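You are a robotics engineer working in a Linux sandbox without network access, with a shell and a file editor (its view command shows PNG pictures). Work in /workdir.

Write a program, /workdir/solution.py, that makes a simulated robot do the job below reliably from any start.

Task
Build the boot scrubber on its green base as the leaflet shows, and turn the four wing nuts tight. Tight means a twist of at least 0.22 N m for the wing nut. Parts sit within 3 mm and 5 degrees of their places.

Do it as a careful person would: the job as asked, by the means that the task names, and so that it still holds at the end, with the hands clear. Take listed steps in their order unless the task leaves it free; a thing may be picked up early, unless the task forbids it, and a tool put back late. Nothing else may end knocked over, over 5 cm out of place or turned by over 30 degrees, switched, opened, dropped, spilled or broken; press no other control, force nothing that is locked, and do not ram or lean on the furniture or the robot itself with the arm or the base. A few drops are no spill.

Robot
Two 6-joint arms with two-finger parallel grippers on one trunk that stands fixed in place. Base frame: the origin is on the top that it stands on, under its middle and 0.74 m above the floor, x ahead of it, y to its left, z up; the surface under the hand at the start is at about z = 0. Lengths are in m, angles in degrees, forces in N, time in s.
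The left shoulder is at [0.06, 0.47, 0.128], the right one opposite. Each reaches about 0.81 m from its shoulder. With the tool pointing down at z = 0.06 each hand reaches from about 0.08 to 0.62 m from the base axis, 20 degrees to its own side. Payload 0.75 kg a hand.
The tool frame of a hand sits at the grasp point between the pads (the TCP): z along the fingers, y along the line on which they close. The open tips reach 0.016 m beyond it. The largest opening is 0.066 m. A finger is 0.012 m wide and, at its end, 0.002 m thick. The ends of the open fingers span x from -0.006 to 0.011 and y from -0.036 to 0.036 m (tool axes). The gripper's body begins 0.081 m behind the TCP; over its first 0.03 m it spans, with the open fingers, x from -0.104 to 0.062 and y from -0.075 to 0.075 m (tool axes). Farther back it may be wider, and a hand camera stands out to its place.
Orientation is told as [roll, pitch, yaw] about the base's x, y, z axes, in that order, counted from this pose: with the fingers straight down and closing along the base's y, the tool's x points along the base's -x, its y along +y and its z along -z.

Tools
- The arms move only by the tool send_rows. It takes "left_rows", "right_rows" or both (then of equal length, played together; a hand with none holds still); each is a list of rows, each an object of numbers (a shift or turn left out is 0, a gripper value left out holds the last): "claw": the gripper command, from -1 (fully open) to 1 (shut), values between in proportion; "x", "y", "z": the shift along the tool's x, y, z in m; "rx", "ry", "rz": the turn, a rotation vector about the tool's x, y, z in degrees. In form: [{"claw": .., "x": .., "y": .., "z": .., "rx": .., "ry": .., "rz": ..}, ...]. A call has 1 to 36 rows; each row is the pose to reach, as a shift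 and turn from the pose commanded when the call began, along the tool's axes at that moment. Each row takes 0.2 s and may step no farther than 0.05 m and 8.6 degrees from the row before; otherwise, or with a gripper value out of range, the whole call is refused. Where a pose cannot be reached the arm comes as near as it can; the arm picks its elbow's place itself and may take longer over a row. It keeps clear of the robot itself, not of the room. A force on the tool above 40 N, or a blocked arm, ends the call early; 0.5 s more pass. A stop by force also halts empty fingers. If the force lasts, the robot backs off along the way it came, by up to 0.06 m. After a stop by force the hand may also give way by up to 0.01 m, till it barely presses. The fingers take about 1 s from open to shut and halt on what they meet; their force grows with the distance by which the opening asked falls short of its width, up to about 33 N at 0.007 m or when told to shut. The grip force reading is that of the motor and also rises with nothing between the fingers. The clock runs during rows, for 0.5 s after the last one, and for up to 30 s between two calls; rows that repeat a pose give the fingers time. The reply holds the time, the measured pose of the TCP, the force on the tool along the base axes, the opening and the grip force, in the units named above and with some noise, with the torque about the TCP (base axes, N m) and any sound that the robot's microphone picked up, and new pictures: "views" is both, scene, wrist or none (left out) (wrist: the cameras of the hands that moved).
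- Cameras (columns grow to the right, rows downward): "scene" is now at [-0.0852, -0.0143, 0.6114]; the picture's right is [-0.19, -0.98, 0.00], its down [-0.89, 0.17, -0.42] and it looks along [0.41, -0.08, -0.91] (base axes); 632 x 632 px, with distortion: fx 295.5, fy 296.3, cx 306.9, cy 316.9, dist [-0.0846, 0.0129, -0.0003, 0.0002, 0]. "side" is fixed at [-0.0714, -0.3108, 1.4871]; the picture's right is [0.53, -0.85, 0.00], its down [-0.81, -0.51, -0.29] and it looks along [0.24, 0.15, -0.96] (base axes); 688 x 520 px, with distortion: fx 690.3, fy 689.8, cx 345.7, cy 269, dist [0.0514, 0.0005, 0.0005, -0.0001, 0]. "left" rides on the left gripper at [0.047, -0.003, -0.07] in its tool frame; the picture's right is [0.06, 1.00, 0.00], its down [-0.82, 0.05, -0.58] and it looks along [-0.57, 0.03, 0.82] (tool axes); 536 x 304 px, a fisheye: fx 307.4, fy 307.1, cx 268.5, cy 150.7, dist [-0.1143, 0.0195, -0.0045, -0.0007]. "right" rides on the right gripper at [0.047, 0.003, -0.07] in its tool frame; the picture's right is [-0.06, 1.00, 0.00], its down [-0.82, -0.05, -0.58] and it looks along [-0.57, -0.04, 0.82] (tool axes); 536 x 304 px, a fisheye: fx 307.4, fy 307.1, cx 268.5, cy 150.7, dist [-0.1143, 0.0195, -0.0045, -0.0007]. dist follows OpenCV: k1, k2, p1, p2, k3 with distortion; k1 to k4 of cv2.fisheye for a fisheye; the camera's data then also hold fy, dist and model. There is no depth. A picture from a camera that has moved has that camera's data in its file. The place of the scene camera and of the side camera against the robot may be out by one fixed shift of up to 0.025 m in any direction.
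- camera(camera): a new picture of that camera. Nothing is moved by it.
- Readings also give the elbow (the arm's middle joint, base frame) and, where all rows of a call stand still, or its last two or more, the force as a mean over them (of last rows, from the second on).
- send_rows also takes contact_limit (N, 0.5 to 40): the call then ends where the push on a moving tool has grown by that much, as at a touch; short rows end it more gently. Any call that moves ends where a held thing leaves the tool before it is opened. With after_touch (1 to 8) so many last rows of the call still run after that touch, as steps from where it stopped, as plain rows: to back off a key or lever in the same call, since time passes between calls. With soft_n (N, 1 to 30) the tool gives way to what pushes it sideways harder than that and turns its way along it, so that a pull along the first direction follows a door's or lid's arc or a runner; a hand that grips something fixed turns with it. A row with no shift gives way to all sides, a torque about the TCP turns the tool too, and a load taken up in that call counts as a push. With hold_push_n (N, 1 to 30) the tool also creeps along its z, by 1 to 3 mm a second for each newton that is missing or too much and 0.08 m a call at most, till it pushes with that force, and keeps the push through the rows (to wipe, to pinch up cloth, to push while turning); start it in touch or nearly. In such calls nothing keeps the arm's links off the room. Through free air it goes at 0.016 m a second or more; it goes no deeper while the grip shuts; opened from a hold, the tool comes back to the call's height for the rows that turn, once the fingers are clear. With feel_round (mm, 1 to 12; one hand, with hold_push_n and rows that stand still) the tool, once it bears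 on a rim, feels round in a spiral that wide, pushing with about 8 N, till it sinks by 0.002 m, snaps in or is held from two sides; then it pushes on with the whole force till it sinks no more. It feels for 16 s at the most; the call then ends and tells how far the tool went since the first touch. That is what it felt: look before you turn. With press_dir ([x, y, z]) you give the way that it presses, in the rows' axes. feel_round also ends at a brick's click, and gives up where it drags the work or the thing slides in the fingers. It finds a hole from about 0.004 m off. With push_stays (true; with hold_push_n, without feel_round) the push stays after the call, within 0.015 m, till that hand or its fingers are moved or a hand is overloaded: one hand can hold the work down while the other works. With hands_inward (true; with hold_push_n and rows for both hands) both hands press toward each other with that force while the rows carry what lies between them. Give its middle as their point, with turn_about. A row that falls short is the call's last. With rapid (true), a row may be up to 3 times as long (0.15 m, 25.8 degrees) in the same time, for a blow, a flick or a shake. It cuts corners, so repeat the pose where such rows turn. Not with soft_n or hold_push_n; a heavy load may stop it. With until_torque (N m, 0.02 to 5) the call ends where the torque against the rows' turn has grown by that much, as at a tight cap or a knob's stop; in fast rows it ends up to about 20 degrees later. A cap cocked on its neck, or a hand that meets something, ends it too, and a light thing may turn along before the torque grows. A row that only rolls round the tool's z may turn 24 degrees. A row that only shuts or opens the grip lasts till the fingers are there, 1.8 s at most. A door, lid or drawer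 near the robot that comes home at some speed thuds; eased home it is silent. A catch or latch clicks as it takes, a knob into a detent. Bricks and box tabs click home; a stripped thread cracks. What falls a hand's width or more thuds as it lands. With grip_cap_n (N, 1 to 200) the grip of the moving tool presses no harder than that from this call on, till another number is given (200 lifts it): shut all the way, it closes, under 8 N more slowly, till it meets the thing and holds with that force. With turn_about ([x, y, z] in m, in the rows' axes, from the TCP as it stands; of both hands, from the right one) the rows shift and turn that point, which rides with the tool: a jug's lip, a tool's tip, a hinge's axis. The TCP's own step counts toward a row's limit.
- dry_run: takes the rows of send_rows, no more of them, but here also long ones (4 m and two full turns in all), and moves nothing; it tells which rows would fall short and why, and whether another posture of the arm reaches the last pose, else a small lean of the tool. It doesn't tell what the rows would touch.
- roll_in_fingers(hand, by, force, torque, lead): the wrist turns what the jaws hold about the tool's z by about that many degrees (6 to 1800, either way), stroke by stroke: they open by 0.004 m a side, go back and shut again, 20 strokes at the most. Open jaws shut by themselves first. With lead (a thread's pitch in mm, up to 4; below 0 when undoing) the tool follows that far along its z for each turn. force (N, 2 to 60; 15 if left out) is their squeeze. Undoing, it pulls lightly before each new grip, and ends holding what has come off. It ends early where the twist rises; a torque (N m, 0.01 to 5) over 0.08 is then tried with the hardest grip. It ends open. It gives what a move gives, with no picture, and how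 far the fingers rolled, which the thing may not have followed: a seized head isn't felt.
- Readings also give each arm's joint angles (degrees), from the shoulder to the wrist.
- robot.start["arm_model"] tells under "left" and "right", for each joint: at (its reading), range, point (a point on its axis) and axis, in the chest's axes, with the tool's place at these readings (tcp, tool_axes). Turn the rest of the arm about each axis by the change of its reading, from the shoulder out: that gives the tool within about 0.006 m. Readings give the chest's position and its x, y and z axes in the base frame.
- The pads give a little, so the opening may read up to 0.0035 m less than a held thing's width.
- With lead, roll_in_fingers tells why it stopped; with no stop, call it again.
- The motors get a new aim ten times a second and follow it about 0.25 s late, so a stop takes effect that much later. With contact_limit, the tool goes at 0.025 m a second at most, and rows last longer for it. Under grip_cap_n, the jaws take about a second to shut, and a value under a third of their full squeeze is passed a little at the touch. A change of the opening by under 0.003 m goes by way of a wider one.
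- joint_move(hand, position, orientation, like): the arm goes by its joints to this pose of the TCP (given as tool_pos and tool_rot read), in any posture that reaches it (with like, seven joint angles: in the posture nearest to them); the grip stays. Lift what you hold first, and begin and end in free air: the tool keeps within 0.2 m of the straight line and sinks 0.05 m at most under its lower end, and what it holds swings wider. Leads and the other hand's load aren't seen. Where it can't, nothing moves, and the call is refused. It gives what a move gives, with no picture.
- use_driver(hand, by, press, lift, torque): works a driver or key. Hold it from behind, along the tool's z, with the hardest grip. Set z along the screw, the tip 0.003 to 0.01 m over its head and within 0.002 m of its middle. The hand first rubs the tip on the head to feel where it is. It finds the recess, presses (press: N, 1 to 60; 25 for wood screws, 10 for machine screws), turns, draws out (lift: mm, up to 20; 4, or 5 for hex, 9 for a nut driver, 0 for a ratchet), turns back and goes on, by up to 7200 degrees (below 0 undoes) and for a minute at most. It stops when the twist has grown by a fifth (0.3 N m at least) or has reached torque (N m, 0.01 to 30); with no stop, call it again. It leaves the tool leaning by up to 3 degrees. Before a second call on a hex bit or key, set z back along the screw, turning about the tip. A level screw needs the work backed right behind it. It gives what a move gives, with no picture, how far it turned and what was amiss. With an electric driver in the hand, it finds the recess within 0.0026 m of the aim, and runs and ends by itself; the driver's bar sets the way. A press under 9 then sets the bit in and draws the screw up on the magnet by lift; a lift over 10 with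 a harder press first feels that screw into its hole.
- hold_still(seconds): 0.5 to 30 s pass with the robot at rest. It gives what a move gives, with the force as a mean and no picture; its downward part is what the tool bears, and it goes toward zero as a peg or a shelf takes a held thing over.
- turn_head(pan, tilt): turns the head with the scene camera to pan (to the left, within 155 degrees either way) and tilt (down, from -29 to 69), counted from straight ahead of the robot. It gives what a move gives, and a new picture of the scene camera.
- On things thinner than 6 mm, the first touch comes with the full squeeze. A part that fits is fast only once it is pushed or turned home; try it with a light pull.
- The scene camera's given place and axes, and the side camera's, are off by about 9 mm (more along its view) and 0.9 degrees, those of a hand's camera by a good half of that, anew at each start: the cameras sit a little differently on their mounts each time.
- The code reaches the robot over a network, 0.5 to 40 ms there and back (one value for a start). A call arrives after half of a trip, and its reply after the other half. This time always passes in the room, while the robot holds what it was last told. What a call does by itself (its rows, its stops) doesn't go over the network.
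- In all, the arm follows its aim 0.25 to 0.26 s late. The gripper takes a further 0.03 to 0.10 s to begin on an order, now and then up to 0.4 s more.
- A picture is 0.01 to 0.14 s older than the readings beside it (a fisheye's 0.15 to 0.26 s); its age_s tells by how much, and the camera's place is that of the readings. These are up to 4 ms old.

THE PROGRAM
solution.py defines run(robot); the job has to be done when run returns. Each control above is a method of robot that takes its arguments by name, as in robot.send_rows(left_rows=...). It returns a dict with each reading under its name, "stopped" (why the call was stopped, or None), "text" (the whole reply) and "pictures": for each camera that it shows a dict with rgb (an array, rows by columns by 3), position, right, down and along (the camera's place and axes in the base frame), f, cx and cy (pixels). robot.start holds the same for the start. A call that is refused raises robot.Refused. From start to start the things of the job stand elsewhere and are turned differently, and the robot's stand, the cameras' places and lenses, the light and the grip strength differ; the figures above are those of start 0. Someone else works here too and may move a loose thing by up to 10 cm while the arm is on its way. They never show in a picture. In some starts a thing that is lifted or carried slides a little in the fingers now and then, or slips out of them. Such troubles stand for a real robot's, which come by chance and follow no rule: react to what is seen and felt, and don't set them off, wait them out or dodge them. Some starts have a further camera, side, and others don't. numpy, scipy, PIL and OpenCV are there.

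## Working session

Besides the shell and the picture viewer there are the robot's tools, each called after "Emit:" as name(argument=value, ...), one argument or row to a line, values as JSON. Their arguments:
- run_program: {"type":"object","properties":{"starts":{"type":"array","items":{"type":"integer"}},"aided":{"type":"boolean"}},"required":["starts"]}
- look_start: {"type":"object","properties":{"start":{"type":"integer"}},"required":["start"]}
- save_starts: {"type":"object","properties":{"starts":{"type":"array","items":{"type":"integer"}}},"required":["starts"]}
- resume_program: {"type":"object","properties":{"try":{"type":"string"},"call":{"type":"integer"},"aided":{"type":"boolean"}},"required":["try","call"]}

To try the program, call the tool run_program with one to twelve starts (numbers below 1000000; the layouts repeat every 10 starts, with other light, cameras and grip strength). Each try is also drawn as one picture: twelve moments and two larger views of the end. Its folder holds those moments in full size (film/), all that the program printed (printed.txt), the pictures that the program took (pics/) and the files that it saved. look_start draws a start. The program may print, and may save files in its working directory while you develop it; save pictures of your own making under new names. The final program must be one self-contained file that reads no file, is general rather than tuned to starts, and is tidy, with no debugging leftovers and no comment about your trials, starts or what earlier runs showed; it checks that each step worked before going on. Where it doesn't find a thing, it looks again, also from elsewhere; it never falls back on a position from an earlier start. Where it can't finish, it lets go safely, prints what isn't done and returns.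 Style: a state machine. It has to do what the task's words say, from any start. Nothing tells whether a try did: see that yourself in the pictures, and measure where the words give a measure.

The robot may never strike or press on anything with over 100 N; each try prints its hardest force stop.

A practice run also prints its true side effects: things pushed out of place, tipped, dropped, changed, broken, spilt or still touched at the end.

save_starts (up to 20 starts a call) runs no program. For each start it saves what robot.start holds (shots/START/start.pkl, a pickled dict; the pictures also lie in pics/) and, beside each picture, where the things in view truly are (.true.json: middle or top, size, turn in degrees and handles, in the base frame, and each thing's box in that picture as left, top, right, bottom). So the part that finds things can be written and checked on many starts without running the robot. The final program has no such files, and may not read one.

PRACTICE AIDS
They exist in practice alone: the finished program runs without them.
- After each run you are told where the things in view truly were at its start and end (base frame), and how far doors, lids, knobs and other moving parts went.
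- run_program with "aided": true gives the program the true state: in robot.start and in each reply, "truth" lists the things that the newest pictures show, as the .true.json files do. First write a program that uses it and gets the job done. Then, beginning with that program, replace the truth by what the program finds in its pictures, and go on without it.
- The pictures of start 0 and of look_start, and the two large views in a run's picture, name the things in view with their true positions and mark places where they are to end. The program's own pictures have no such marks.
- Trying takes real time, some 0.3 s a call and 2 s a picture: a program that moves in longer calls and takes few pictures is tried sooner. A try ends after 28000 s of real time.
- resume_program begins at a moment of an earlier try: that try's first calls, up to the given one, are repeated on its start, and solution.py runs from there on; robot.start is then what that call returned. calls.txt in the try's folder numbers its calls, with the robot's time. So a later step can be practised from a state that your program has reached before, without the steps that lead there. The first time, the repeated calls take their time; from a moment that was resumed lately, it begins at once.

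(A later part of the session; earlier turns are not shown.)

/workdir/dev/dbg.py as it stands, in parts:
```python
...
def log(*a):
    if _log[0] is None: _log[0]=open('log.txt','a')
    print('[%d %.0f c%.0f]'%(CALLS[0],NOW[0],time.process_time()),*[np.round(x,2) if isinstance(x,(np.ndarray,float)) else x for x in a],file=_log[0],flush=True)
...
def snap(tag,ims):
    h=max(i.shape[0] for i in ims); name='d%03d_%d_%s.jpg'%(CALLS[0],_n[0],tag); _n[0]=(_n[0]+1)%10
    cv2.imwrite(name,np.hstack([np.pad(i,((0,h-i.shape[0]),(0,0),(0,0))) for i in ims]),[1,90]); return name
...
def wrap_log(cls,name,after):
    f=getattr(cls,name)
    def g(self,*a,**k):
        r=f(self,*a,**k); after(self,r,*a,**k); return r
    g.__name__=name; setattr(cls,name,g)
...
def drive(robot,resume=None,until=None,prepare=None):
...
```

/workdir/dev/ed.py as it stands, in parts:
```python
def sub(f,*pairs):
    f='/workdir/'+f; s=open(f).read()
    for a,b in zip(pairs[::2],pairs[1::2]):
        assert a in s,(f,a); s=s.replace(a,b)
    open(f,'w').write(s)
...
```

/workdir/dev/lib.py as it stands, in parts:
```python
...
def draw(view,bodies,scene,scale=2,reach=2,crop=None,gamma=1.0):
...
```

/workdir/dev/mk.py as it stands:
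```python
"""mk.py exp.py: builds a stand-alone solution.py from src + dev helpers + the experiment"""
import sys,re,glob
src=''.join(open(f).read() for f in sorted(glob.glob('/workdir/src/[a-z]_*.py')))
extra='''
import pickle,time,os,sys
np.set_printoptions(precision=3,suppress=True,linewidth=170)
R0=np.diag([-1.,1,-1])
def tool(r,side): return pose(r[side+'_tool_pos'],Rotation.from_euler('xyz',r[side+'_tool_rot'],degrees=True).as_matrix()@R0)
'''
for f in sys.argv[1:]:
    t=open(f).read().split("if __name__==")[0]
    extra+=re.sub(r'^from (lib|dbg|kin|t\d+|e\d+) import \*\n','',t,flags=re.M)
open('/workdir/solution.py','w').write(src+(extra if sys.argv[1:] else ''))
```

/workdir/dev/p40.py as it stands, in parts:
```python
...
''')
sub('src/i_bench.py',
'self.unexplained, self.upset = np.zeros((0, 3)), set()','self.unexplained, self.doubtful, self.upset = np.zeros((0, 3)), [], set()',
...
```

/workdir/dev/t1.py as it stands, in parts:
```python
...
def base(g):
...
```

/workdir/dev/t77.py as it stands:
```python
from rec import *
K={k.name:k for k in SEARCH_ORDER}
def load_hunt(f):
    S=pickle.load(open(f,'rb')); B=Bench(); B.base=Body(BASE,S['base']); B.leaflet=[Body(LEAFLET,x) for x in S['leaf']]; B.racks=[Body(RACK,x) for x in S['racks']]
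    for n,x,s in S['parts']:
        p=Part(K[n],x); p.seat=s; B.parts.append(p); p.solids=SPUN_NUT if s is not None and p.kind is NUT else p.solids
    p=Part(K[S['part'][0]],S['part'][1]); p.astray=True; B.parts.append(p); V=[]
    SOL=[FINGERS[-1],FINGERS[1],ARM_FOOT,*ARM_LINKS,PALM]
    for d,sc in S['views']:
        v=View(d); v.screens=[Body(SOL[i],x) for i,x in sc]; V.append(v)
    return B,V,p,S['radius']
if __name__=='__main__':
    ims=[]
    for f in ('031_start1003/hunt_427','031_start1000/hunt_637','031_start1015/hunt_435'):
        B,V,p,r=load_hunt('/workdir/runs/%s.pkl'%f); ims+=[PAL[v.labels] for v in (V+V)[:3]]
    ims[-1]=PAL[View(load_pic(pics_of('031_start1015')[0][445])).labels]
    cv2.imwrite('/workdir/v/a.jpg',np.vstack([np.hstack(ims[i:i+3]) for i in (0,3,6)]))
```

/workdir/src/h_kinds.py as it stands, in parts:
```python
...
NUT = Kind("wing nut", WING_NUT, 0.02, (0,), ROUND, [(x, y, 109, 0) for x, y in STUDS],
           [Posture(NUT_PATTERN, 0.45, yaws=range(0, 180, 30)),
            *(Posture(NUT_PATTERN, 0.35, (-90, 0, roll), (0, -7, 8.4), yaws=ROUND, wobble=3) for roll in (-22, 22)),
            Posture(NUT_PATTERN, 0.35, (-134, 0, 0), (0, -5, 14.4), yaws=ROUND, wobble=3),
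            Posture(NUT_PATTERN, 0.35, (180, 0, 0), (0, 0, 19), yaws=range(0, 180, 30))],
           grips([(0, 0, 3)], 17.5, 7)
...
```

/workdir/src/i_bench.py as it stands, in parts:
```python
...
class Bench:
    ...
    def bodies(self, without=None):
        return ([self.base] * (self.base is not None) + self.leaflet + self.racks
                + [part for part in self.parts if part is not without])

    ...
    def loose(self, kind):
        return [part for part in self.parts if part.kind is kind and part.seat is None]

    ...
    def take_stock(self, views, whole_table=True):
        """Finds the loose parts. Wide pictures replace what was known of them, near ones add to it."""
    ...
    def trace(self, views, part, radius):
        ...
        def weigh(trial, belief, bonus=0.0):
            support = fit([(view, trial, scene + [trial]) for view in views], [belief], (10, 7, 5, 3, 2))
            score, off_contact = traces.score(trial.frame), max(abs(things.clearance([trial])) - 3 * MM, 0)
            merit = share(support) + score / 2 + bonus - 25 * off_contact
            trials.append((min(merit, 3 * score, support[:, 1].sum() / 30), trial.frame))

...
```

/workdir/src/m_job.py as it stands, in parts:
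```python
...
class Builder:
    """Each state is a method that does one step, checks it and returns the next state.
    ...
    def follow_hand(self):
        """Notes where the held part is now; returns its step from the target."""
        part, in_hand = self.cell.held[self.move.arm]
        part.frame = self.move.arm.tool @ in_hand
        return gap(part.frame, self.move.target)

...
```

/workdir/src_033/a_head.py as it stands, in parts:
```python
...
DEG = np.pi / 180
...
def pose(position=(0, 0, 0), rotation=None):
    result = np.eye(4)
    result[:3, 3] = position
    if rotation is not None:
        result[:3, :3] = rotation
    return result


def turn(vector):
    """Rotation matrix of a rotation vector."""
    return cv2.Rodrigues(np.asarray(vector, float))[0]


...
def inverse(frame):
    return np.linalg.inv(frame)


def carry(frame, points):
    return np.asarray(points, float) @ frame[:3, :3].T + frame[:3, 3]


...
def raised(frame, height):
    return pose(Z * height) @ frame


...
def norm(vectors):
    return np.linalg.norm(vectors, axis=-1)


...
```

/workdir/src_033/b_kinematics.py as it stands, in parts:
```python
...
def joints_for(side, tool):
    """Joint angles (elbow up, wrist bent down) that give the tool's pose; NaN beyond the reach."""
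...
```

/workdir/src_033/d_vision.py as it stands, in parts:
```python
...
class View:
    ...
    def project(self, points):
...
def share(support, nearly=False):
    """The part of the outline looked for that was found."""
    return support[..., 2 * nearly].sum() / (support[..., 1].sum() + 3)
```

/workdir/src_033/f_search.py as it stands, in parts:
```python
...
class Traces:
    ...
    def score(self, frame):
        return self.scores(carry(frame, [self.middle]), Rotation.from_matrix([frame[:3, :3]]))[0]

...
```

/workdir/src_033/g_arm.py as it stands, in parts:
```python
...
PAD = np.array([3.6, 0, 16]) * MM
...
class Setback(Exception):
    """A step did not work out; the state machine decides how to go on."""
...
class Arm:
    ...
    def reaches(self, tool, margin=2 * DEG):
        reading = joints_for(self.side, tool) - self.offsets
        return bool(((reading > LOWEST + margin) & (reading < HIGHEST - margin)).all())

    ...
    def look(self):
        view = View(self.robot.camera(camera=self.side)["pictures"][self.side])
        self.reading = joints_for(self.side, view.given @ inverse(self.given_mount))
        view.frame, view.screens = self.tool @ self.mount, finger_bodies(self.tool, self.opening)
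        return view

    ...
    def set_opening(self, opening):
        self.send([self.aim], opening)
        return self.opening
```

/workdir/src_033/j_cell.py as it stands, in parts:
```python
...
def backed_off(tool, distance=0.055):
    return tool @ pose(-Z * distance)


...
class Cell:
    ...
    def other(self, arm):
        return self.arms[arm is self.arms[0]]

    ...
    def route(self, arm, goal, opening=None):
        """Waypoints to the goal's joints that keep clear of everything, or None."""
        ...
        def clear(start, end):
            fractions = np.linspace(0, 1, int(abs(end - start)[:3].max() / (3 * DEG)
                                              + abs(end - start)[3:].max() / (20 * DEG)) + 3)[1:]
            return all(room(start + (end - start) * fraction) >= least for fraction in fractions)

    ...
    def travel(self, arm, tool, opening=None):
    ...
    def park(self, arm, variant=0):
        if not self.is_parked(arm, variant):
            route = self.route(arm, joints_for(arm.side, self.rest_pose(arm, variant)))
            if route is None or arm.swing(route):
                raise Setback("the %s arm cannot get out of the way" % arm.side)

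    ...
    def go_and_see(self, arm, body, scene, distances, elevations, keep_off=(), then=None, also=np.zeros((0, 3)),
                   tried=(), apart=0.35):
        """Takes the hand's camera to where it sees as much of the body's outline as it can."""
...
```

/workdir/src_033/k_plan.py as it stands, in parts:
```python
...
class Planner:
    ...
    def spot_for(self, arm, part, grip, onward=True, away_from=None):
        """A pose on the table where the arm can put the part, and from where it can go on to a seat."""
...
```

```bash
cd /workdir/dev; python3 - <<'E'
from ed import *
sub('src/i_bench.py','trials.append((min(merit, 3 * score, support[:, 1].sum() / 30), trial.frame))','trials.append((min(merit, 3 * score, 2.3 * share(support), support[:, 1].sum() / 30), trial.frame))')
E
cat > t99.py <<'E'
from t77 import *
ims=[]
for f in sorted(glob.glob('/workdir/runs/03[12]*/hunt_*.pkl')):
    if pickle.load(open(f,'rb'))['part'][0]!='wing nut': continue
    B,V,p,r=load_hunt(f); B.parts=[q for q in B.parts if q is not p]; known=B.loose(NUT)
    for v in V: B.take_stock([v],whole_table=False)
    new=[q for q in B.loose(NUT) if q not in known]
    print(f.split('runs/')[1],len(V),len(known),[(carry(inverse(B.base.frame),q.frame[:3,3])*1e3).round() for q in new],flush=True)
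    ims.append(np.hstack([cv2.resize(draw(v,new,B.bodies(),1),(450,255)) for v in (V+V+V+V)[:4]]))
cv2.imwrite('/workdir/v/a.jpg',np.vstack(ims[:7]))
E
time python3 t99.py
```

```text
031_start1002/hunt_824.pkl 3 4 [array([  15., -148.,   -1.])]
032_start1021/hunt_604.pkl 4 3 []
032_start1028/hunt_530.pkl 4 5 [array([-45., 152.,  -3.])]
032_start1028/hunt_574.pkl 3 6 []
032_start1028/hunt_622.pkl 3 6 []
032_start1028/hunt_647.pkl 3 6 []
real	0m2.148s
user	0m3.615s
sys	0m0.209s
```

View /workdir/v/a.jpg

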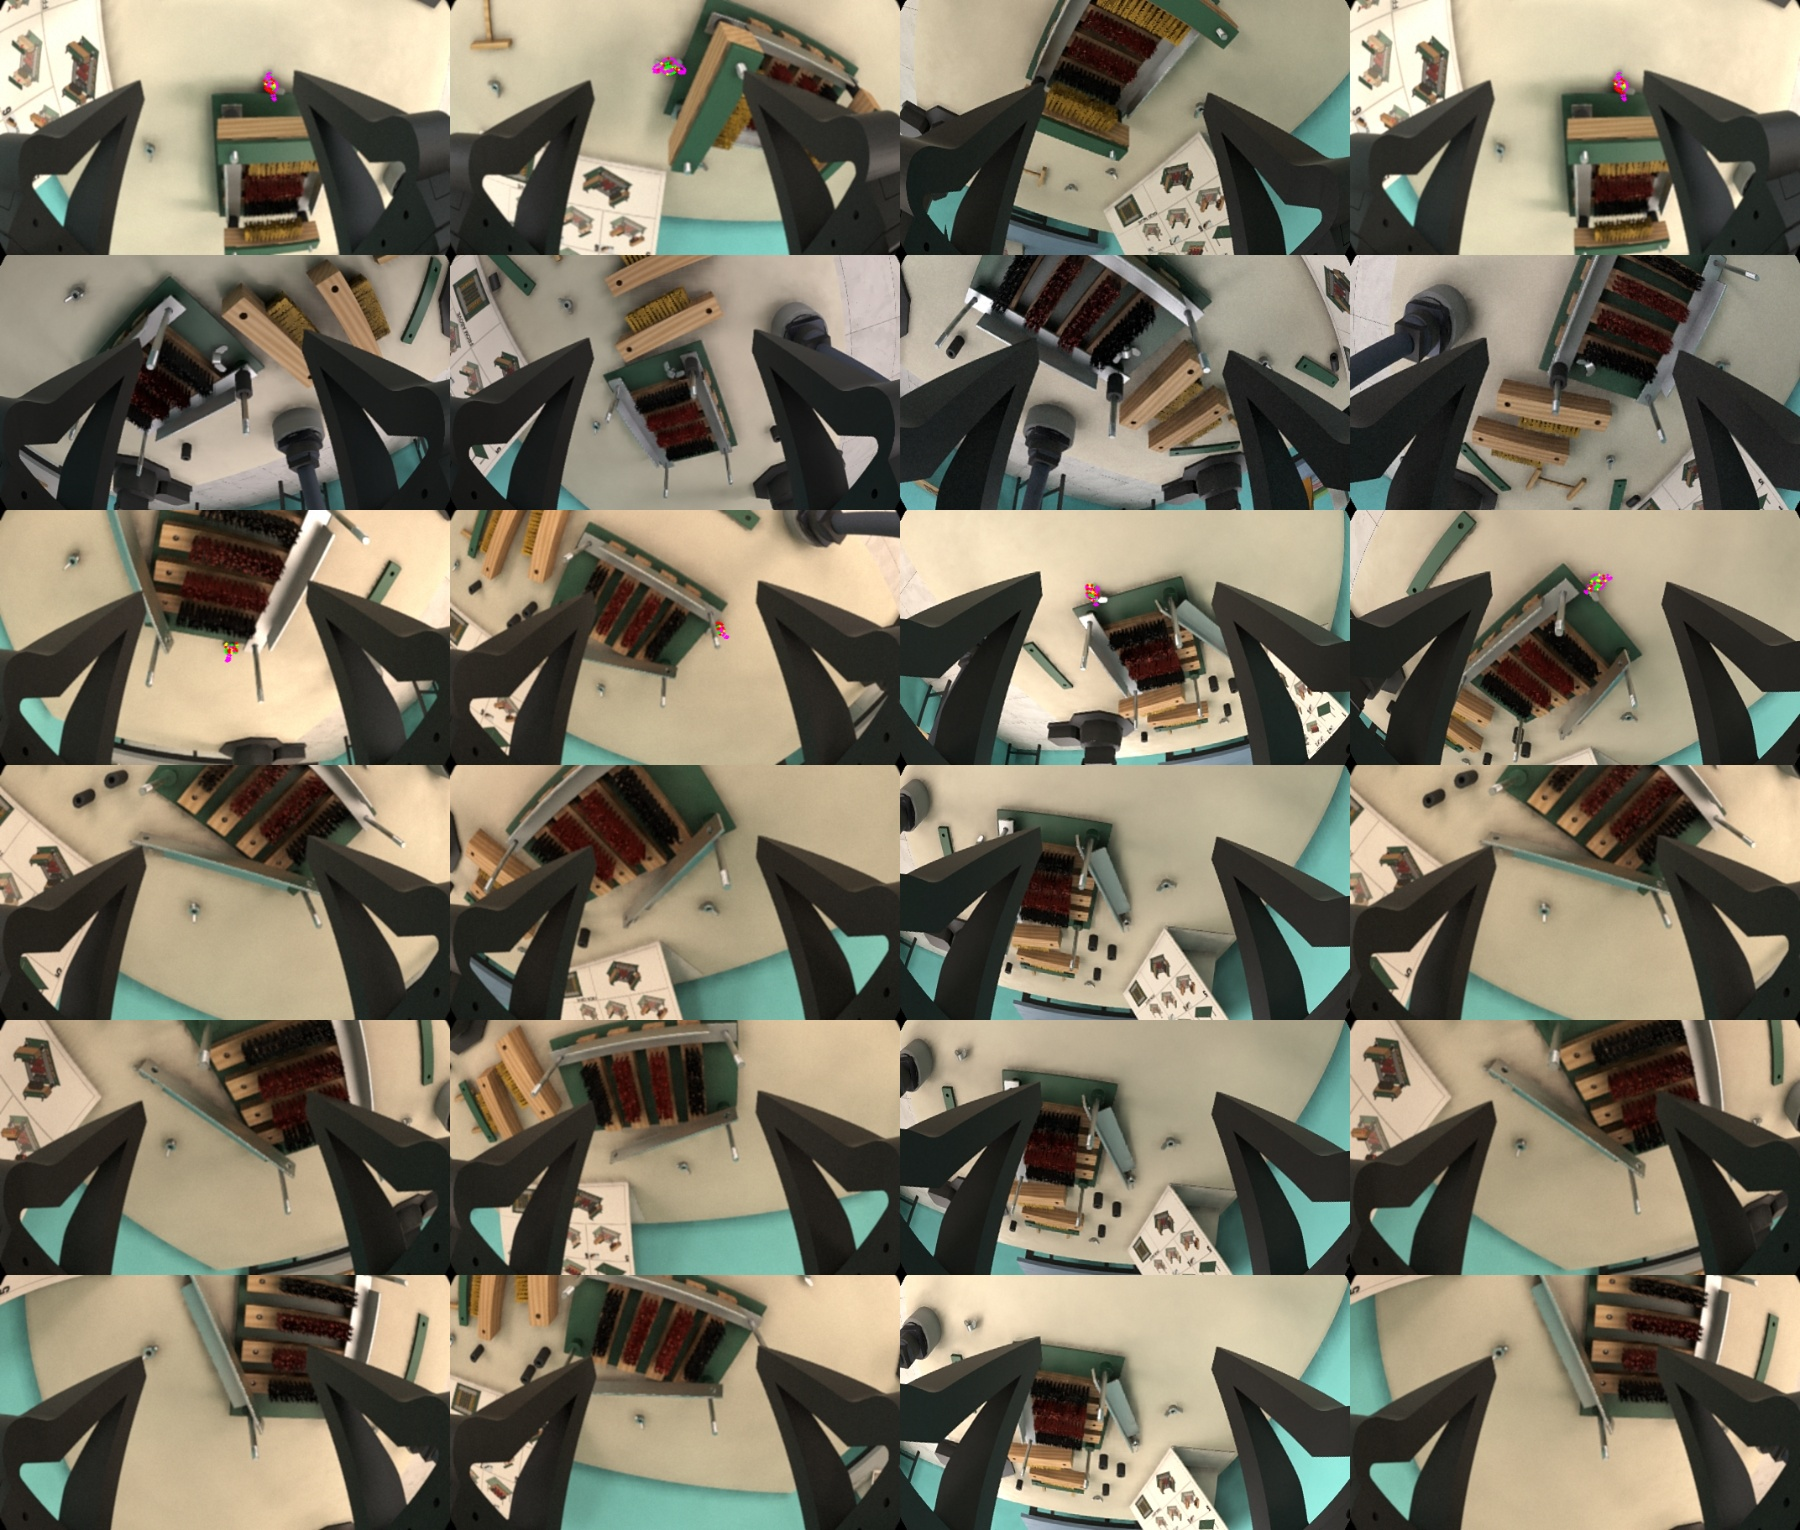

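```bash
cd /workdir/dev; cat > e18.py <<'E'
from dbg import *
def run(robot):
    import zlib
    seed=zlib.crc32(np.asarray(robot.start['pictures']['scene']['rgb']).tobytes()); rng=np.random.default_rng(seed)
    focus=[]; score=[]; Builder.wanted_kinds=lambda b:[NUT]
    best=Planner.best_move
    def near(P,parts,arms,clearing=None):
        close=[p for p in parts if focus and norm(p.frame[:2,3]-focus[0][:2])<0.13]
        if close and len(parts)>1: parts=[min(close,key=lambda p:norm(p.frame[:2,3]-focus[0][:2])-0.1*(not p.upright))]
        return best(P,parts,arms,clearing)
    Planner.best_move=near
    grasp,lay_down,let_go=Builder.grasp,Builder.lay_down,Builder.let_go
    def drop(b):
        m=b.move; arm=m.arm; spot=b.planner.spot_for(arm,m.part,m.grip,onward=False)
        if spot is None: raise Setback('no spot to drop')
        for _ in range(40):
            tool=raised(spot,rng.uniform(0.03,0.07))@inverse(b.cell.held[arm][1]); a=rng.uniform(0,2*np.pi)
            tool=tool@pose(PAD,turn(np.array([np.cos(a),np.sin(a),0])*rng.uniform(42,58)*DEG))@pose(-PAD)
            if arm.reaches(tool,5*DEG) and b.cell.route(arm,joints_for(arm.side,tool)): break
        else: raise Setback('no way to drop')
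        b.cell.travel(arm,tool); log('DROP',(carry(arm.tool,PAD)*1e3).round()); focus[:]=[carry(arm.tool,PAD)]
        arm.set_opening(arm.opening+0.012); arm.shut=False; m.seat=None; b.setbacks=b.searches=b.detours=0
        raise Setback('dropped on purpose')
    def grasp2(b):
        up=b.move.part.frame[2,:3].copy(); nxt=grasp(b); rescue=b.move.grip in NUT.rescues
        tag='U' if up[2]>0.9 else 'S' if abs(up[2])<0.3 else 'T' if up[2]>-0.9 else 'D'
        log('GOT',tag,up,rescue); score.append(tag)
        if not rescue and b.move.part.kind is NUT: score.append('|'); return drop(b)
        return nxt
    grasp2.__name__='grasp'; Builder.grasp=grasp2; watch=[]; shots=[]
    def peek(b):
        if watch:
            v=watch[0].look(); x,y=v.project(b.move.target[None,:3,3])[0]; im=np.pad(v.rgb[...,::-1],((80,80),(80,80),(0,0)))[int(y)+20:int(y)+110,int(x)+20:int(x)+140]
            shots.append(cv2.resize(np.ascontiguousarray(im),(360,270),interpolation=cv2.INTER_CUBIC))
    def let_go2(b,opening):
        m=b.move; other=b.cell.other(m.arm); watch.clear(); shots.clear()
        if m.grip in NUT.rescues:
            b.follow_hand(); way=m.arm.bodies()+m.arm.bodies(joints_for(m.arm.side,backed_off(m.arm.tool,0.06)))
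            if b.cell.go_and_see(other,m.part,b.bench.bodies()+m.arm.bodies(),(0.16,0.2,0.25,0.3),(22,33,44),way): watch.append(other)
        peek(b); let_go(b,opening); peek(b)
    Builder.let_go=let_go2
    def lay_down2(b):
        nxt=lay_down(b); peek(b); focus[:]=[b.move.target[:3,3]]
        if shots: log('WATCH',snap('watch',shots))
        if not watch: pass
        else: b.cell.park(watch[0])
        watch.clear(); shots.clear(); return nxt
    lay_down2.__name__='lay_down'; Builder.lay_down=lay_down2
    def until(b,name): return name in('choose','search') and NOW[0]>700 or name=='give_up' or name=='grasp' and NOW[0]>740
    import builtins
    global print
    print=lambda *a,**k:None if a and str(a[0]).endswith('on purpose') else builtins.print(*a,**k)
    drive(robot,None,until); print(''.join(score))
wrap_log(Bench,'pinpoint',lambda B,r,v,p,*a:log('  UP',r,p.frame[2,:3]))
E
python3 mk.py dbg.py e18.py; cd ..; python3 -c "import solution"
```

```text
(no output)
```

Emit:
run_program(
  starts=[1100,1101,1102,1103,1104,1105,1106,1107,1108,1109],
  aided=true,
)

```text
start 1100: the program ran to its end; ended at 798 s after 249 calls; force stops 0; side effects: none; picture: runs/035_start1100/film.png
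truly, at the start (base frame, m): black sole brush middle [0.486, -0.126, 0.023], turned 177.0 degrees; red sole brush middle [0.396, 0.086, 0.023], turned -38.0 degrees; red sole brush middle [0.234, 0.274, 0.023], turned -96.0 degrees; black sole brush middle [0.109, 0.128, 0.023], turned -109.0 degrees; scraper bar middle [0.256, 0.362, 0.016], turned 6.0 degrees; yellow side brush middle [0.295, -0.352, 0.02], turned -97.0 degrees; cover strip middle [0.222, -0.554, 0.018], turned -91.0 degrees; scraper bar middle [0.512, 0.106, 0.016], turned -90.0 degrees; yellow side brush middle [0.292, -0.454, 0.02], turned -85.0 degrees; cover strip middle [0.221, -0.612, 0.018], turned -91.0 degrees; spacer tube middle [0.577, -0.102, 0.018], turned -14.0 degrees; spacer tube middle [0.473, -0.248, 0.018], turned -33.0 degrees; spacer tube middle [0.394, -0.607, 0.018], turned 157.0 degrees; spacer tube middle [0.416, -0.373, 0.018], turned -97.0 degrees; wing nut middle [0.274, -0.673, 0.01], turned 61.0 degrees; wing nut middle [0.44, -0.166, 0.01], turned 98.0 degrees
truly, at the end (base frame, m): black sole brush middle [0.486, -0.126, 0.023], turned 177.0 degrees; red sole brush middle [0.396, 0.086, 0.023], turned -38.0 degrees; red sole brush middle [0.234, 0.274, 0.023], turned -96.0 degrees; black sole brush middle [0.109, 0.128, 0.023], turned -109.0 degrees; scraper bar middle [0.256, 0.362, 0.016], turned 6.0 degrees; yellow side brush middle [0.295, -0.352, 0.02], turned -97.0 degrees; cover strip middle [0.222, -0.554, 0.018], turned -91.0 degrees; scraper bar middle [0.512, 0.106, 0.016], turned -90.0 degrees; yellow side brush middle [0.292, -0.454, 0.02], turned -85.0 degrees; cover strip middle [0.221, -0.612, 0.018], turned -91.0 degrees; spacer tube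 middle [0.577, -0.102, 0.018], turned -14.0 degrees; spacer tube middle [0.473, -0.248, 0.018], turned -33.0 degrees; spacer tube middle [0.394, -0.607, 0.018], turned 157.0 degrees; spacer tube middle [0.416, -0.373, 0.018], turned -97.0 degrees; wing nut middle [0.274, -0.673, 0.01], turned 61.0 degrees; wing nut middle [0.153, 0.003, 0.008], turned 123.0 degrees
t 798 calls 249
U|U|SSU|T

start 1101: the program ran to its end; ended at 735 s after 255 calls; force stops 0; side effects: none; picture: runs/035_start1101/film.png
truly, at the start (base frame, m): black sole brush middle [0.148, 0.286, 0.023], turned 95.0 degrees; red sole brush middle [0.165, 0.352, 0.023], turned -83.0 degrees; red sole brush middle [0.531, 0.387, 0.023], turned -26.0 degrees; black sole brush middle [0.3, 0.488, 0.023], turned 154.0 degrees; scraper bar middle [0.394, 0.448, 0.016], turned -92.0 degrees; yellow side brush middle [0.211, -0.095, 0.02], turned -83.0 degrees; cover strip middle [0.281, -0.276, 0.018], turned -94.0 degrees; scraper bar middle [0.446, 0.361, 0.016], turned -90.0 degrees; yellow side brush middle [0.178, -0.196, 0.02], turned -87.0 degrees; cover strip middle [0.277, -0.334, 0.018], turned -94.0 degrees; spacer tube middle [0.53, 0.131, 0.018], turned -151.0 degrees; spacer tube middle [0.393, -0.042, 0.018], turned 160.0 degrees; spacer tube middle [0.444, -0.162, 0.018], turned -4.0 degrees; spacer tube middle [0.433, -0.435, 0.018], turned 7.0 degrees; wing nut middle [0.405, 0.2, 0.01], turned 149.0 degrees; wing nut middle [0.442, 0.072, 0.01], turned -124.0 degrees
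truly, at the end (base frame, m): black sole brush middle [0.148, 0.286, 0.023], turned 95.0 degrees; red sole brush middle [0.184, 0.328, 0.023], turned -80.0 degrees; red sole brush middle [0.531, 0.387, 0.023], turned -26.0 degrees; black sole brush middle [0.3, 0.488, 0.023], turned 154.0 degrees; scraper bar middle [0.079, 0.126, 0.016], turned -68.0 degrees; yellow side brush middle [0.211, -0.095, 0.02], turned -83.0 degrees; cover strip middle [0.281, -0.276, 0.018], turned -94.0 degrees; scraper bar middle [0.446, 0.361, 0.016], turned -90.0 degrees; yellow side brush middle [0.178, -0.196, 0.02], turned -87.0 degrees; cover strip middle [0.277, -0.334, 0.018], turned -94.0 degrees; spacer tube middle [0.53, 0.131, 0.018], turned -151.0 degrees; spacer tube middle [0.393, -0.042, 0.018], turned 160.0 degrees; spacer tube middle [0.444, -0.162, 0.018], turned -4.0 degrees; spacer tube middle [0.433, -0.435, 0.018], turned 7.0 degrees; wing nut middle [0.266, 0.246, 0.008], turned 119.0 degrees; wing nut middle [0.442, 0.072, 0.01], turned -124.0 degrees
setback in grasp: the wing nut has been moved
setback in grasp: the fingers did not close on the wing nut
t 735 calls 255
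U|SSU|DUU|

start 1102: the program ran to its end; ended at 757 s after 249 calls; force stops 0; side effects: none; picture: runs/035_start1102/film.png
truly, at the start (base frame, m): black sole brush middle [0.303, 0.144, 0.023], turned -98.0 degrees; red sole brush middle [0.294, 0.226, 0.023], turned -108.0 degrees; red sole brush middle [0.301, 0.322, 0.023], turned 85.0 degrees; black sole brush middle [0.688, 0.126, 0.023], turned -32.0 degrees; scraper bar middle [0.409, 0.429, 0.016], turned 160.0 degrees; yellow side brush middle [0.278, -0.247, 0.02], turned -100.0 degrees; cover strip middle [0.284, -0.45, 0.018], turned -84.0 degrees; scraper bar middle [0.476, 0.212, 0.016], turned -73.0 degrees; yellow side brush middle [0.305, -0.345, 0.02], turned -90.0 degrees; cover strip middle [0.29, -0.508, 0.018], turned -84.0 degrees; spacer tube middle [0.513, -0.173, 0.018], turned 136.0 degrees; spacer tube middle [0.423, -0.311, 0.018], turned 72.0 degrees; spacer tube middle [0.389, -0.57, 0.018], turned 145.0 degrees; spacer tube middle [0.471, -0.42, 0.018], turned -47.0 degrees; wing nut middle [0.476, -0.349, 0.01], turned -19.0 degrees; wing nut middle [0.42, -0.473, 0.01], turned 36.0 degrees
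truly, at the end (base frame, m): black sole brush middle [0.303, 0.144, 0.023], turned -98.0 degrees; red sole brush middle [0.294, 0.226, 0.023], turned -108.0 degrees; red sole brush middle [0.301, 0.322, 0.023], turned 85.0 degrees; black sole brush middle [0.688, 0.126, 0.023], turned -32.0 degrees; scraper bar middle [0.409, 0.429, 0.016], turned 160.0 degrees; yellow side brush middle [0.278, -0.247, 0.02], turned -100.0 degrees; cover strip middle [0.284, -0.45, 0.018], turned -84.0 degrees; scraper bar middle [0.476, 0.212, 0.016], turned -73.0 degrees; yellow side brush middle [0.305, -0.345, 0.02], turned -90.0 degrees; cover strip middle [0.29, -0.508, 0.018], turned -84.0 degrees; spacer tube middle [0.513, -0.173, 0.018], turned 136.0 degrees; spacer tube middle [0.423, -0.311, 0.018], turned 72.0 degrees; spacer tube middle [0.389, -0.57, 0.018], turned 145.0 degrees; spacer tube middle [0.471, -0.42, 0.018], turned -47.0 degrees; wing nut middle [0.155, -0.033, 0.008], turned 132.0 degrees; wing nut middle [0.474, -0.457, 0.01], turned 125.0 degrees
t 757 calls 249
U|U|U|SU|SS

start 1103: the program ran to its end; ended at 748 s after 250 calls; force stops 0; side effects: none; picture: runs/035_start1103/film.png
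truly, at the start (base frame, m): black sole brush middle [0.261, 0.346, 0.023], turned -88.0 degrees; red sole brush middle [0.553, 0.172, 0.023], turned 53.0 degrees; red sole brush middle [0.284, 0.593, 0.023], turned 51.0 degrees; black sole brush middle [0.268, 0.452, 0.023], turned -72.0 degrees; scraper bar middle [0.426, 0.481, 0.016], turned -93.0 degrees; yellow side brush middle [0.333, -0.06, 0.02], turned -90.0 degrees; cover strip middle [0.185, -0.235, 0.018], turned -79.0 degrees; scraper bar middle [0.572, 0.393, 0.016], turned -128.0 degrees; yellow side brush middle [0.31, -0.15, 0.02], turned -87.0 degrees; cover strip middle [0.196, -0.292, 0.018], turned -79.0 degrees; spacer tube middle [0.506, 0.023, 0.018], turned -90.0 degrees; spacer tube middle [0.513, -0.163, 0.018], turned -108.0 degrees; spacer tube middle [0.368, -0.269, 0.018], turned 147.0 degrees; spacer tube middle [0.385, -0.337, 0.018], turned 119.0 degrees; wing nut middle [0.505, -0.068, 0.01], turned 110.0 degrees; wing nut middle [0.382, -0.215, 0.01], turned 0.0 degrees
truly, at the end (base frame, m): black sole brush middle [0.261, 0.346, 0.023], turned -88.0 degrees; red sole brush middle [0.553, 0.172, 0.023], turned 53.0 degrees; red sole brush middle [0.284, 0.593, 0.023], turned 51.0 degrees; black sole brush middle [0.268, 0.452, 0.023], turned -72.0 degrees; scraper bar middle [0.426, 0.481, 0.016], turned -93.0 degrees; yellow side brush middle [0.333, -0.06, 0.02], turned -90.0 degrees; cover strip middle [0.185, -0.235, 0.018], turned -79.0 degrees; scraper bar middle [0.572, 0.393, 0.016], turned -128.0 degrees; yellow side brush middle [0.31, -0.15, 0.02], turned -87.0 degrees; cover strip middle [0.196, -0.292, 0.018], turned -79.0 degrees; spacer tube middle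 [0.506, 0.023, 0.018], turned -90.0 degrees; spacer tube middle [0.513, -0.163, 0.018], turned -108.0 degrees; spacer tube middle [0.368, -0.269, 0.018], turned 147.0 degrees; spacer tube middle [0.385, -0.337, 0.018], turned 119.0 degrees; wing nut middle [0.505, -0.068, 0.01], turned 110.0 degrees; wing nut middle [0.382, -0.215, 0.01], turned 0.0 degrees
t 748 calls 250
U|U|SSSSSS

start 1104: the program ran to its end; ended at 727 s after 237 calls; force stops 0; side effects: none; picture: runs/035_start1104/film.png
truly, at the start (base frame, m): black sole brush middle [0.104, 0.138, 0.023], turned 119.0 degrees; red sole brush middle [0.225, 0.322, 0.023], turned -89.0 degrees; red sole brush middle [0.272, 0.457, 0.023], turned 84.0 degrees; black sole brush middle [0.279, 0.392, 0.023], turned -92.0 degrees; scraper bar middle [0.435, 0.372, 0.016], turned -86.0 degrees; yellow side brush middle [0.265, -0.132, 0.02], turned -90.0 degrees; cover strip middle [0.335, -0.323, 0.018], turned -91.0 degrees; scraper bar middle [0.619, 0.281, 0.016], turned 135.0 degrees; yellow side brush middle [0.271, -0.233, 0.02], turned -103.0 degrees; cover strip middle [0.334, -0.381, 0.018], turned -91.0 degrees; spacer tube middle [0.471, 0.144, 0.018], turned 128.0 degrees; spacer tube middle [0.578, 0.055, 0.018], turned 95.0 degrees; spacer tube middle [0.494, -0.173, 0.018], turned 62.0 degrees; spacer tube middle [0.48, -0.354, 0.018], turned -64.0 degrees; wing nut middle [0.576, 0.134, 0.01], turned 7.0 degrees; wing nut middle [0.465, -0.008, 0.01], turned 90.0 degrees
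truly, at the end (base frame, m): black sole brush middle [0.104, 0.138, 0.023], turned 119.0 degrees; red sole brush middle [0.225, 0.322, 0.023], turned -89.0 degrees; red sole brush middle [0.272, 0.457, 0.023], turned 84.0 degrees; black sole brush middle [0.279, 0.392, 0.023], turned -92.0 degrees; scraper bar middle [0.435, 0.372, 0.016], turned -86.0 degrees; yellow side brush middle [0.265, -0.132, 0.02], turned -90.0 degrees; cover strip middle [0.335, -0.323, 0.018], turned -91.0 degrees; scraper bar middle [0.619, 0.281, 0.016], turned 135.0 degrees; yellow side brush middle [0.271, -0.233, 0.02], turned -103.0 degrees; cover strip middle [0.334, -0.381, 0.018], turned -91.0 degrees; spacer tube middle [0.471, 0.144, 0.018], turned 128.0 degrees; spacer tube middle [0.578, 0.055, 0.018], turned 95.0 degrees; spacer tube middle [0.494, -0.173, 0.018], turned 62.0 degrees; spacer tube middle [0.48, -0.354, 0.018], turned -64.0 degrees; wing nut middle [0.576, 0.134, 0.01], turned 7.0 degrees; wing nut middle [0.465, -0.008, 0.01], turned 90.0 degrees
t 727 calls 237
U|U|TU|SS

start 1105: the program ran to its end; ended at 749 s after 250 calls; force stops 0; side effects: none; picture: runs/035_start1105/film.png
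truly, at the start (base frame, m): black sole brush middle [0.151, 0.228, 0.023], turned -98.0 degrees; red sole brush middle [0.247, 0.297, 0.023], turned 97.0 degrees; red sole brush middle [0.348, 0.502, 0.023], turned -42.0 degrees; black sole brush middle [0.222, 0.378, 0.023], turned -75.0 degrees; scraper bar middle [0.458, 0.348, 0.016], turned -93.0 degrees; yellow side brush middle [0.299, -0.149, 0.02], turned -92.0 degrees; cover strip middle [0.176, -0.249, 0.018], turned -73.0 degrees; scraper bar middle [0.551, 0.357, 0.016], turned 79.0 degrees; yellow side brush middle [0.387, -0.253, 0.02], turned -86.0 degrees; cover strip middle [0.192, -0.305, 0.018], turned -73.0 degrees; spacer tube middle [0.481, 0.067, 0.018], turned -49.0 degrees; spacer tube middle [0.586, 0.081, 0.018], turned -92.0 degrees; spacer tube middle [0.504, -0.082, 0.018], turned -160.0 degrees; spacer tube middle [0.531, 0.022, 0.018], turned 39.0 degrees; wing nut middle [0.463, -0.076, 0.01], turned -92.0 degrees; wing nut middle [0.47, 0.122, 0.01], turned 93.0 degrees
truly, at the end (base frame, m): black sole brush middle [0.151, 0.228, 0.023], turned -98.0 degrees; red sole brush middle [0.247, 0.297, 0.023], turned 97.0 degrees; red sole brush middle [0.348, 0.502, 0.023], turned -42.0 degrees; black sole brush middle [0.222, 0.378, 0.023], turned -75.0 degrees; scraper bar middle [0.498, 0.415, 0.016], turned -94.0 degrees; yellow side brush middle [0.299, -0.149, 0.02], turned -92.0 degrees; cover strip middle [0.176, -0.249, 0.018], turned -73.0 degrees; scraper bar middle [0.551, 0.357, 0.016], turned 79.0 degrees; yellow side brush middle [0.387, -0.253, 0.02], turned -86.0 degrees; cover strip middle [0.192, -0.305, 0.018], turned -73.0 degrees; spacer tube middle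 [0.481, 0.067, 0.018], turned -49.0 degrees; spacer tube middle [0.586, 0.081, 0.018], turned -92.0 degrees; spacer tube middle [0.504, -0.082, 0.018], turned -160.0 degrees; spacer tube middle [0.531, 0.022, 0.018], turned 39.0 degrees; wing nut middle [0.463, -0.076, 0.01], turned -92.0 degrees; wing nut middle [0.338, 0.172, 0.017], turned -145.0 degrees
t 749 calls 250
U|U|U|U|U|SS

start 1106: the program ran to its end; ended at 740 s after 255 calls; force stops 0; side effects: none; picture: runs/035_start1106/film.png
truly, at the start (base frame, m): black sole brush middle [0.371, 0.341, 0.023], turned 83.0 degrees; red sole brush middle [0.381, 0.41, 0.023], turned -92.0 degrees; red sole brush middle [0.242, 0.615, 0.023], turned -123.0 degrees; black sole brush middle [0.394, 0.491, 0.023], turned -101.0 degrees; scraper bar middle [0.619, 0.249, 0.016], turned 1.0 degrees; yellow side brush middle [0.299, -0.05, 0.02], turned -85.0 degrees; cover strip middle [0.302, -0.229, 0.018], turned -88.0 degrees; scraper bar middle [0.571, 0.446, 0.016], turned 105.0 degrees; yellow side brush middle [0.34, -0.14, 0.02], turned -91.0 degrees; cover strip middle [0.304, -0.287, 0.018], turned -88.0 degrees; spacer tube middle [0.519, -0.141, 0.018], turned -98.0 degrees; spacer tube middle [0.421, -0.236, 0.018], turned 126.0 degrees; spacer tube middle [0.456, -0.028, 0.018], turned -111.0 degrees; spacer tube middle [0.451, -0.319, 0.018], turned -135.0 degrees; wing nut middle [0.375, -0.366, 0.01], turned -128.0 degrees; wing nut middle [0.488, -0.244, 0.01], turned -45.0 degrees
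truly, at the end (base frame, m): black sole brush middle [0.371, 0.341, 0.023], turned 83.0 degrees; red sole brush middle [0.381, 0.41, 0.023], turned -92.0 degrees; red sole brush middle [0.242, 0.615, 0.023], turned -123.0 degrees; black sole brush middle [0.394, 0.491, 0.023], turned -101.0 degrees; scraper bar middle [0.619, 0.249, 0.016], turned 1.0 degrees; yellow side brush middle [0.299, -0.05, 0.02], turned -85.0 degrees; cover strip middle [0.302, -0.229, 0.018], turned -88.0 degrees; scraper bar middle [0.571, 0.446, 0.016], turned 105.0 degrees; yellow side brush middle [0.34, -0.14, 0.02], turned -91.0 degrees; cover strip middle [0.304, -0.287, 0.018], turned -88.0 degrees; spacer tube middle [0.519, -0.141, 0.018], turned -98.0 degrees; spacer tube middle [0.421, -0.236, 0.018], turned 126.0 degrees; spacer tube middle [0.456, -0.028, 0.018], turned -111.0 degrees; spacer tube middle [0.451, -0.319, 0.018], turned -135.0 degrees; wing nut middle [0.117, 0.124, 0.008], turned 81.0 degrees; wing nut middle [0.488, -0.244, 0.01], turned -45.0 degrees
t 740 calls 255
U|U|TSSSSS

start 1107: the program ran to its end; ended at 721 s after 225 calls; force stops 0; side effects: none; picture: runs/035_start1107/film.png
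truly, at the start (base frame, m): black sole brush middle [0.443, 0.384, 0.023], turned 177.0 degrees; red sole brush middle [0.563, 0.312, 0.023], turned 169.0 degrees; red sole brush middle [0.322, 0.497, 0.023], turned -97.0 degrees; black sole brush middle [0.307, 0.317, 0.023], turned -84.0 degrees; scraper bar middle [0.221, 0.598, 0.016], turned 18.0 degrees; yellow side brush middle [0.32, -0.085, 0.02], turned -92.0 degrees; cover strip middle [0.28, -0.302, 0.018], turned -114.0 degrees; scraper bar middle [0.493, 0.456, 0.016], turned 91.0 degrees; yellow side brush middle [0.263, -0.181, 0.02], turned -97.0 degrees; cover strip middle [0.256, -0.354, 0.018], turned -114.0 degrees; spacer tube middle [0.472, -0.1, 0.018], turned -44.0 degrees; spacer tube middle [0.415, -0.313, 0.018], turned 75.0 degrees; spacer tube middle [0.566, 0.12, 0.018], turned 169.0 degrees; spacer tube middle [0.477, -0.371, 0.018], turned 164.0 degrees; wing nut middle [0.489, 0.174, 0.01], turned -100.0 degrees; wing nut middle [0.389, -0.177, 0.01], turned 146.0 degrees
truly, at the end (base frame, m): black sole brush middle [0.443, 0.384, 0.023], turned 177.0 degrees; red sole brush middle [0.563, 0.312, 0.023], turned 169.0 degrees; red sole brush middle [0.322, 0.497, 0.023], turned -97.0 degrees; black sole brush middle [0.307, 0.317, 0.023], turned -84.0 degrees; scraper bar middle [0.221, 0.598, 0.016], turned 18.0 degrees; yellow side brush middle [0.32, -0.085, 0.02], turned -92.0 degrees; cover strip middle [0.28, -0.302, 0.018], turned -114.0 degrees; scraper bar middle [0.493, 0.456, 0.016], turned 91.0 degrees; yellow side brush middle [0.263, -0.181, 0.02], turned -97.0 degrees; cover strip middle [0.256, -0.354, 0.018], turned -114.0 degrees; spacer tube middle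 [0.472, -0.1, 0.018], turned -44.0 degrees; spacer tube middle [0.415, -0.313, 0.018], turned 75.0 degrees; spacer tube middle [0.566, 0.12, 0.018], turned 169.0 degrees; spacer tube middle [0.477, -0.371, 0.018], turned 164.0 degrees; wing nut middle [0.489, 0.174, 0.01], turned -100.0 degrees; wing nut middle [0.152, -0.038, 0.008], turned -39.0 degrees
setback in lay_down: no clear way for the right arm
t 721 calls 225
U|SSSSS

start 1108: the program ran to its end; ended at 733 s after 232 calls; force stops 0; side effects: none; picture: runs/035_start1108/film.png
truly, at the start (base frame, m): black sole brush middle [0.238, 0.037, 0.023], turned -74.0 degrees; red sole brush middle [0.422, 0.221, 0.023], turned 1.0 degrees; red sole brush middle [0.101, 0.263, 0.023], turned 133.0 degrees; black sole brush middle [0.289, 0.185, 0.023], turned -91.0 degrees; scraper bar middle [0.489, 0.11, 0.016], turned -100.0 degrees; yellow side brush middle [0.264, -0.351, 0.02], turned -81.0 degrees; cover strip middle [0.305, -0.526, 0.018], turned -90.0 degrees; scraper bar middle [0.583, 0.052, 0.016], turned -99.0 degrees; yellow side brush middle [0.31, -0.453, 0.02], turned -95.0 degrees; cover strip middle [0.305, -0.584, 0.018], turned -90.0 degrees; spacer tube middle [0.454, -0.49, 0.018], turned -96.0 degrees; spacer tube middle [0.472, -0.353, 0.018], turned -6.0 degrees; spacer tube middle [0.423, -0.322, 0.018], turned -29.0 degrees; spacer tube middle [0.169, -0.577, 0.018], turned 129.0 degrees; wing nut middle [0.438, -0.444, 0.01], turned 176.0 degrees; wing nut middle [0.526, -0.115, 0.01], turned 38.0 degrees
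truly, at the end (base frame, m): black sole brush middle [0.238, 0.037, 0.023], turned -74.0 degrees; red sole brush middle [0.422, 0.221, 0.023], turned 1.0 degrees; red sole brush middle [0.101, 0.263, 0.023], turned 133.0 degrees; black sole brush middle [0.289, 0.185, 0.023], turned -91.0 degrees; scraper bar middle [0.489, 0.11, 0.016], turned -100.0 degrees; yellow side brush middle [0.264, -0.351, 0.02], turned -81.0 degrees; cover strip middle [0.305, -0.526, 0.018], turned -90.0 degrees; scraper bar middle [0.583, 0.052, 0.016], turned -99.0 degrees; yellow side brush middle [0.31, -0.453, 0.02], turned -95.0 degrees; cover strip middle [0.305, -0.584, 0.018], turned -90.0 degrees; spacer tube middle [0.454, -0.49, 0.018], turned -96.0 degrees; spacer tube middle [0.472, -0.353, 0.018], turned -6.0 degrees; spacer tube middle [0.423, -0.322, 0.018], turned -29.0 degrees; spacer tube middle [0.169, -0.577, 0.018], turned 129.0 degrees; wing nut middle [0.438, -0.444, 0.01], turned 176.0 degrees; wing nut middle [0.526, -0.115, 0.01], turned 38.0 degrees
t 733 calls 232
U|TU|U|SS

start 1109: the program ran to its end; ended at 790 s after 252 calls; force stops 0; side effects: none; picture: runs/035_start1109/film.png
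truly, at the start (base frame, m): black sole brush middle [0.333, 0.247, 0.023], turned -94.0 degrees; red sole brush middle [0.246, 0.317, 0.023], turned -88.0 degrees; red sole brush middle [0.282, 0.503, 0.023], turned 53.0 degrees; black sole brush middle [0.316, 0.406, 0.023], turned 94.0 degrees; scraper bar middle [0.46, 0.376, 0.016], turned -90.0 degrees; yellow side brush middle [0.341, -0.141, 0.02], turned 92.0 degrees; cover strip middle [0.301, -0.323, 0.018], turned -90.0 degrees; scraper bar middle [0.598, 0.319, 0.016], turned -98.0 degrees; yellow side brush middle [0.275, -0.241, 0.02], turned 82.0 degrees; cover strip middle [0.301, -0.381, 0.018], turned -90.0 degrees; spacer tube middle [0.588, 0.06, 0.018], turned 65.0 degrees; spacer tube middle [0.463, -0.069, 0.018], turned -168.0 degrees; spacer tube middle [0.257, -0.447, 0.018], turned 78.0 degrees; spacer tube middle [0.468, 0.015, 0.018], turned 57.0 degrees; wing nut middle [0.492, 0.108, 0.01], turned 45.0 degrees; wing nut middle [0.5, 0.059, 0.01], turned 168.0 degrees
truly, at the end (base frame, m): black sole brush middle [0.333, 0.247, 0.023], turned -94.0 degrees; red sole brush middle [0.246, 0.317, 0.023], turned -88.0 degrees; red sole brush middle [0.282, 0.503, 0.023], turned 53.0 degrees; black sole brush middle [0.316, 0.406, 0.023], turned 94.0 degrees; scraper bar middle [0.46, 0.376, 0.016], turned -90.0 degrees; yellow side brush middle [0.341, -0.141, 0.02], turned 92.0 degrees; cover strip middle [0.301, -0.323, 0.018], turned -90.0 degrees; scraper bar middle [0.598, 0.319, 0.016], turned -98.0 degrees; yellow side brush middle [0.275, -0.241, 0.02], turned 82.0 degrees; cover strip middle [0.301, -0.381, 0.018], turned -90.0 degrees; spacer tube middle [0.588, 0.06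, 0.018], turned 65.0 degrees; spacer tube middle [0.463, -0.069, 0.018], turned -168.0 degrees; spacer tube middle [0.257, -0.447, 0.018], turned 78.0 degrees; spacer tube middle [0.468, 0.015, 0.018], turned 57.0 degrees; wing nut middle [0.492, 0.108, 0.01], turned 45.0 degrees; wing nut middle [0.5, 0.059, 0.01], turned 168.0 degrees
setback in grasp: the fingers did not get down
setback in grasp: the fingers did not get down
setback in grasp: the fingers did not get down
t 790 calls 252
U|U|ST
```

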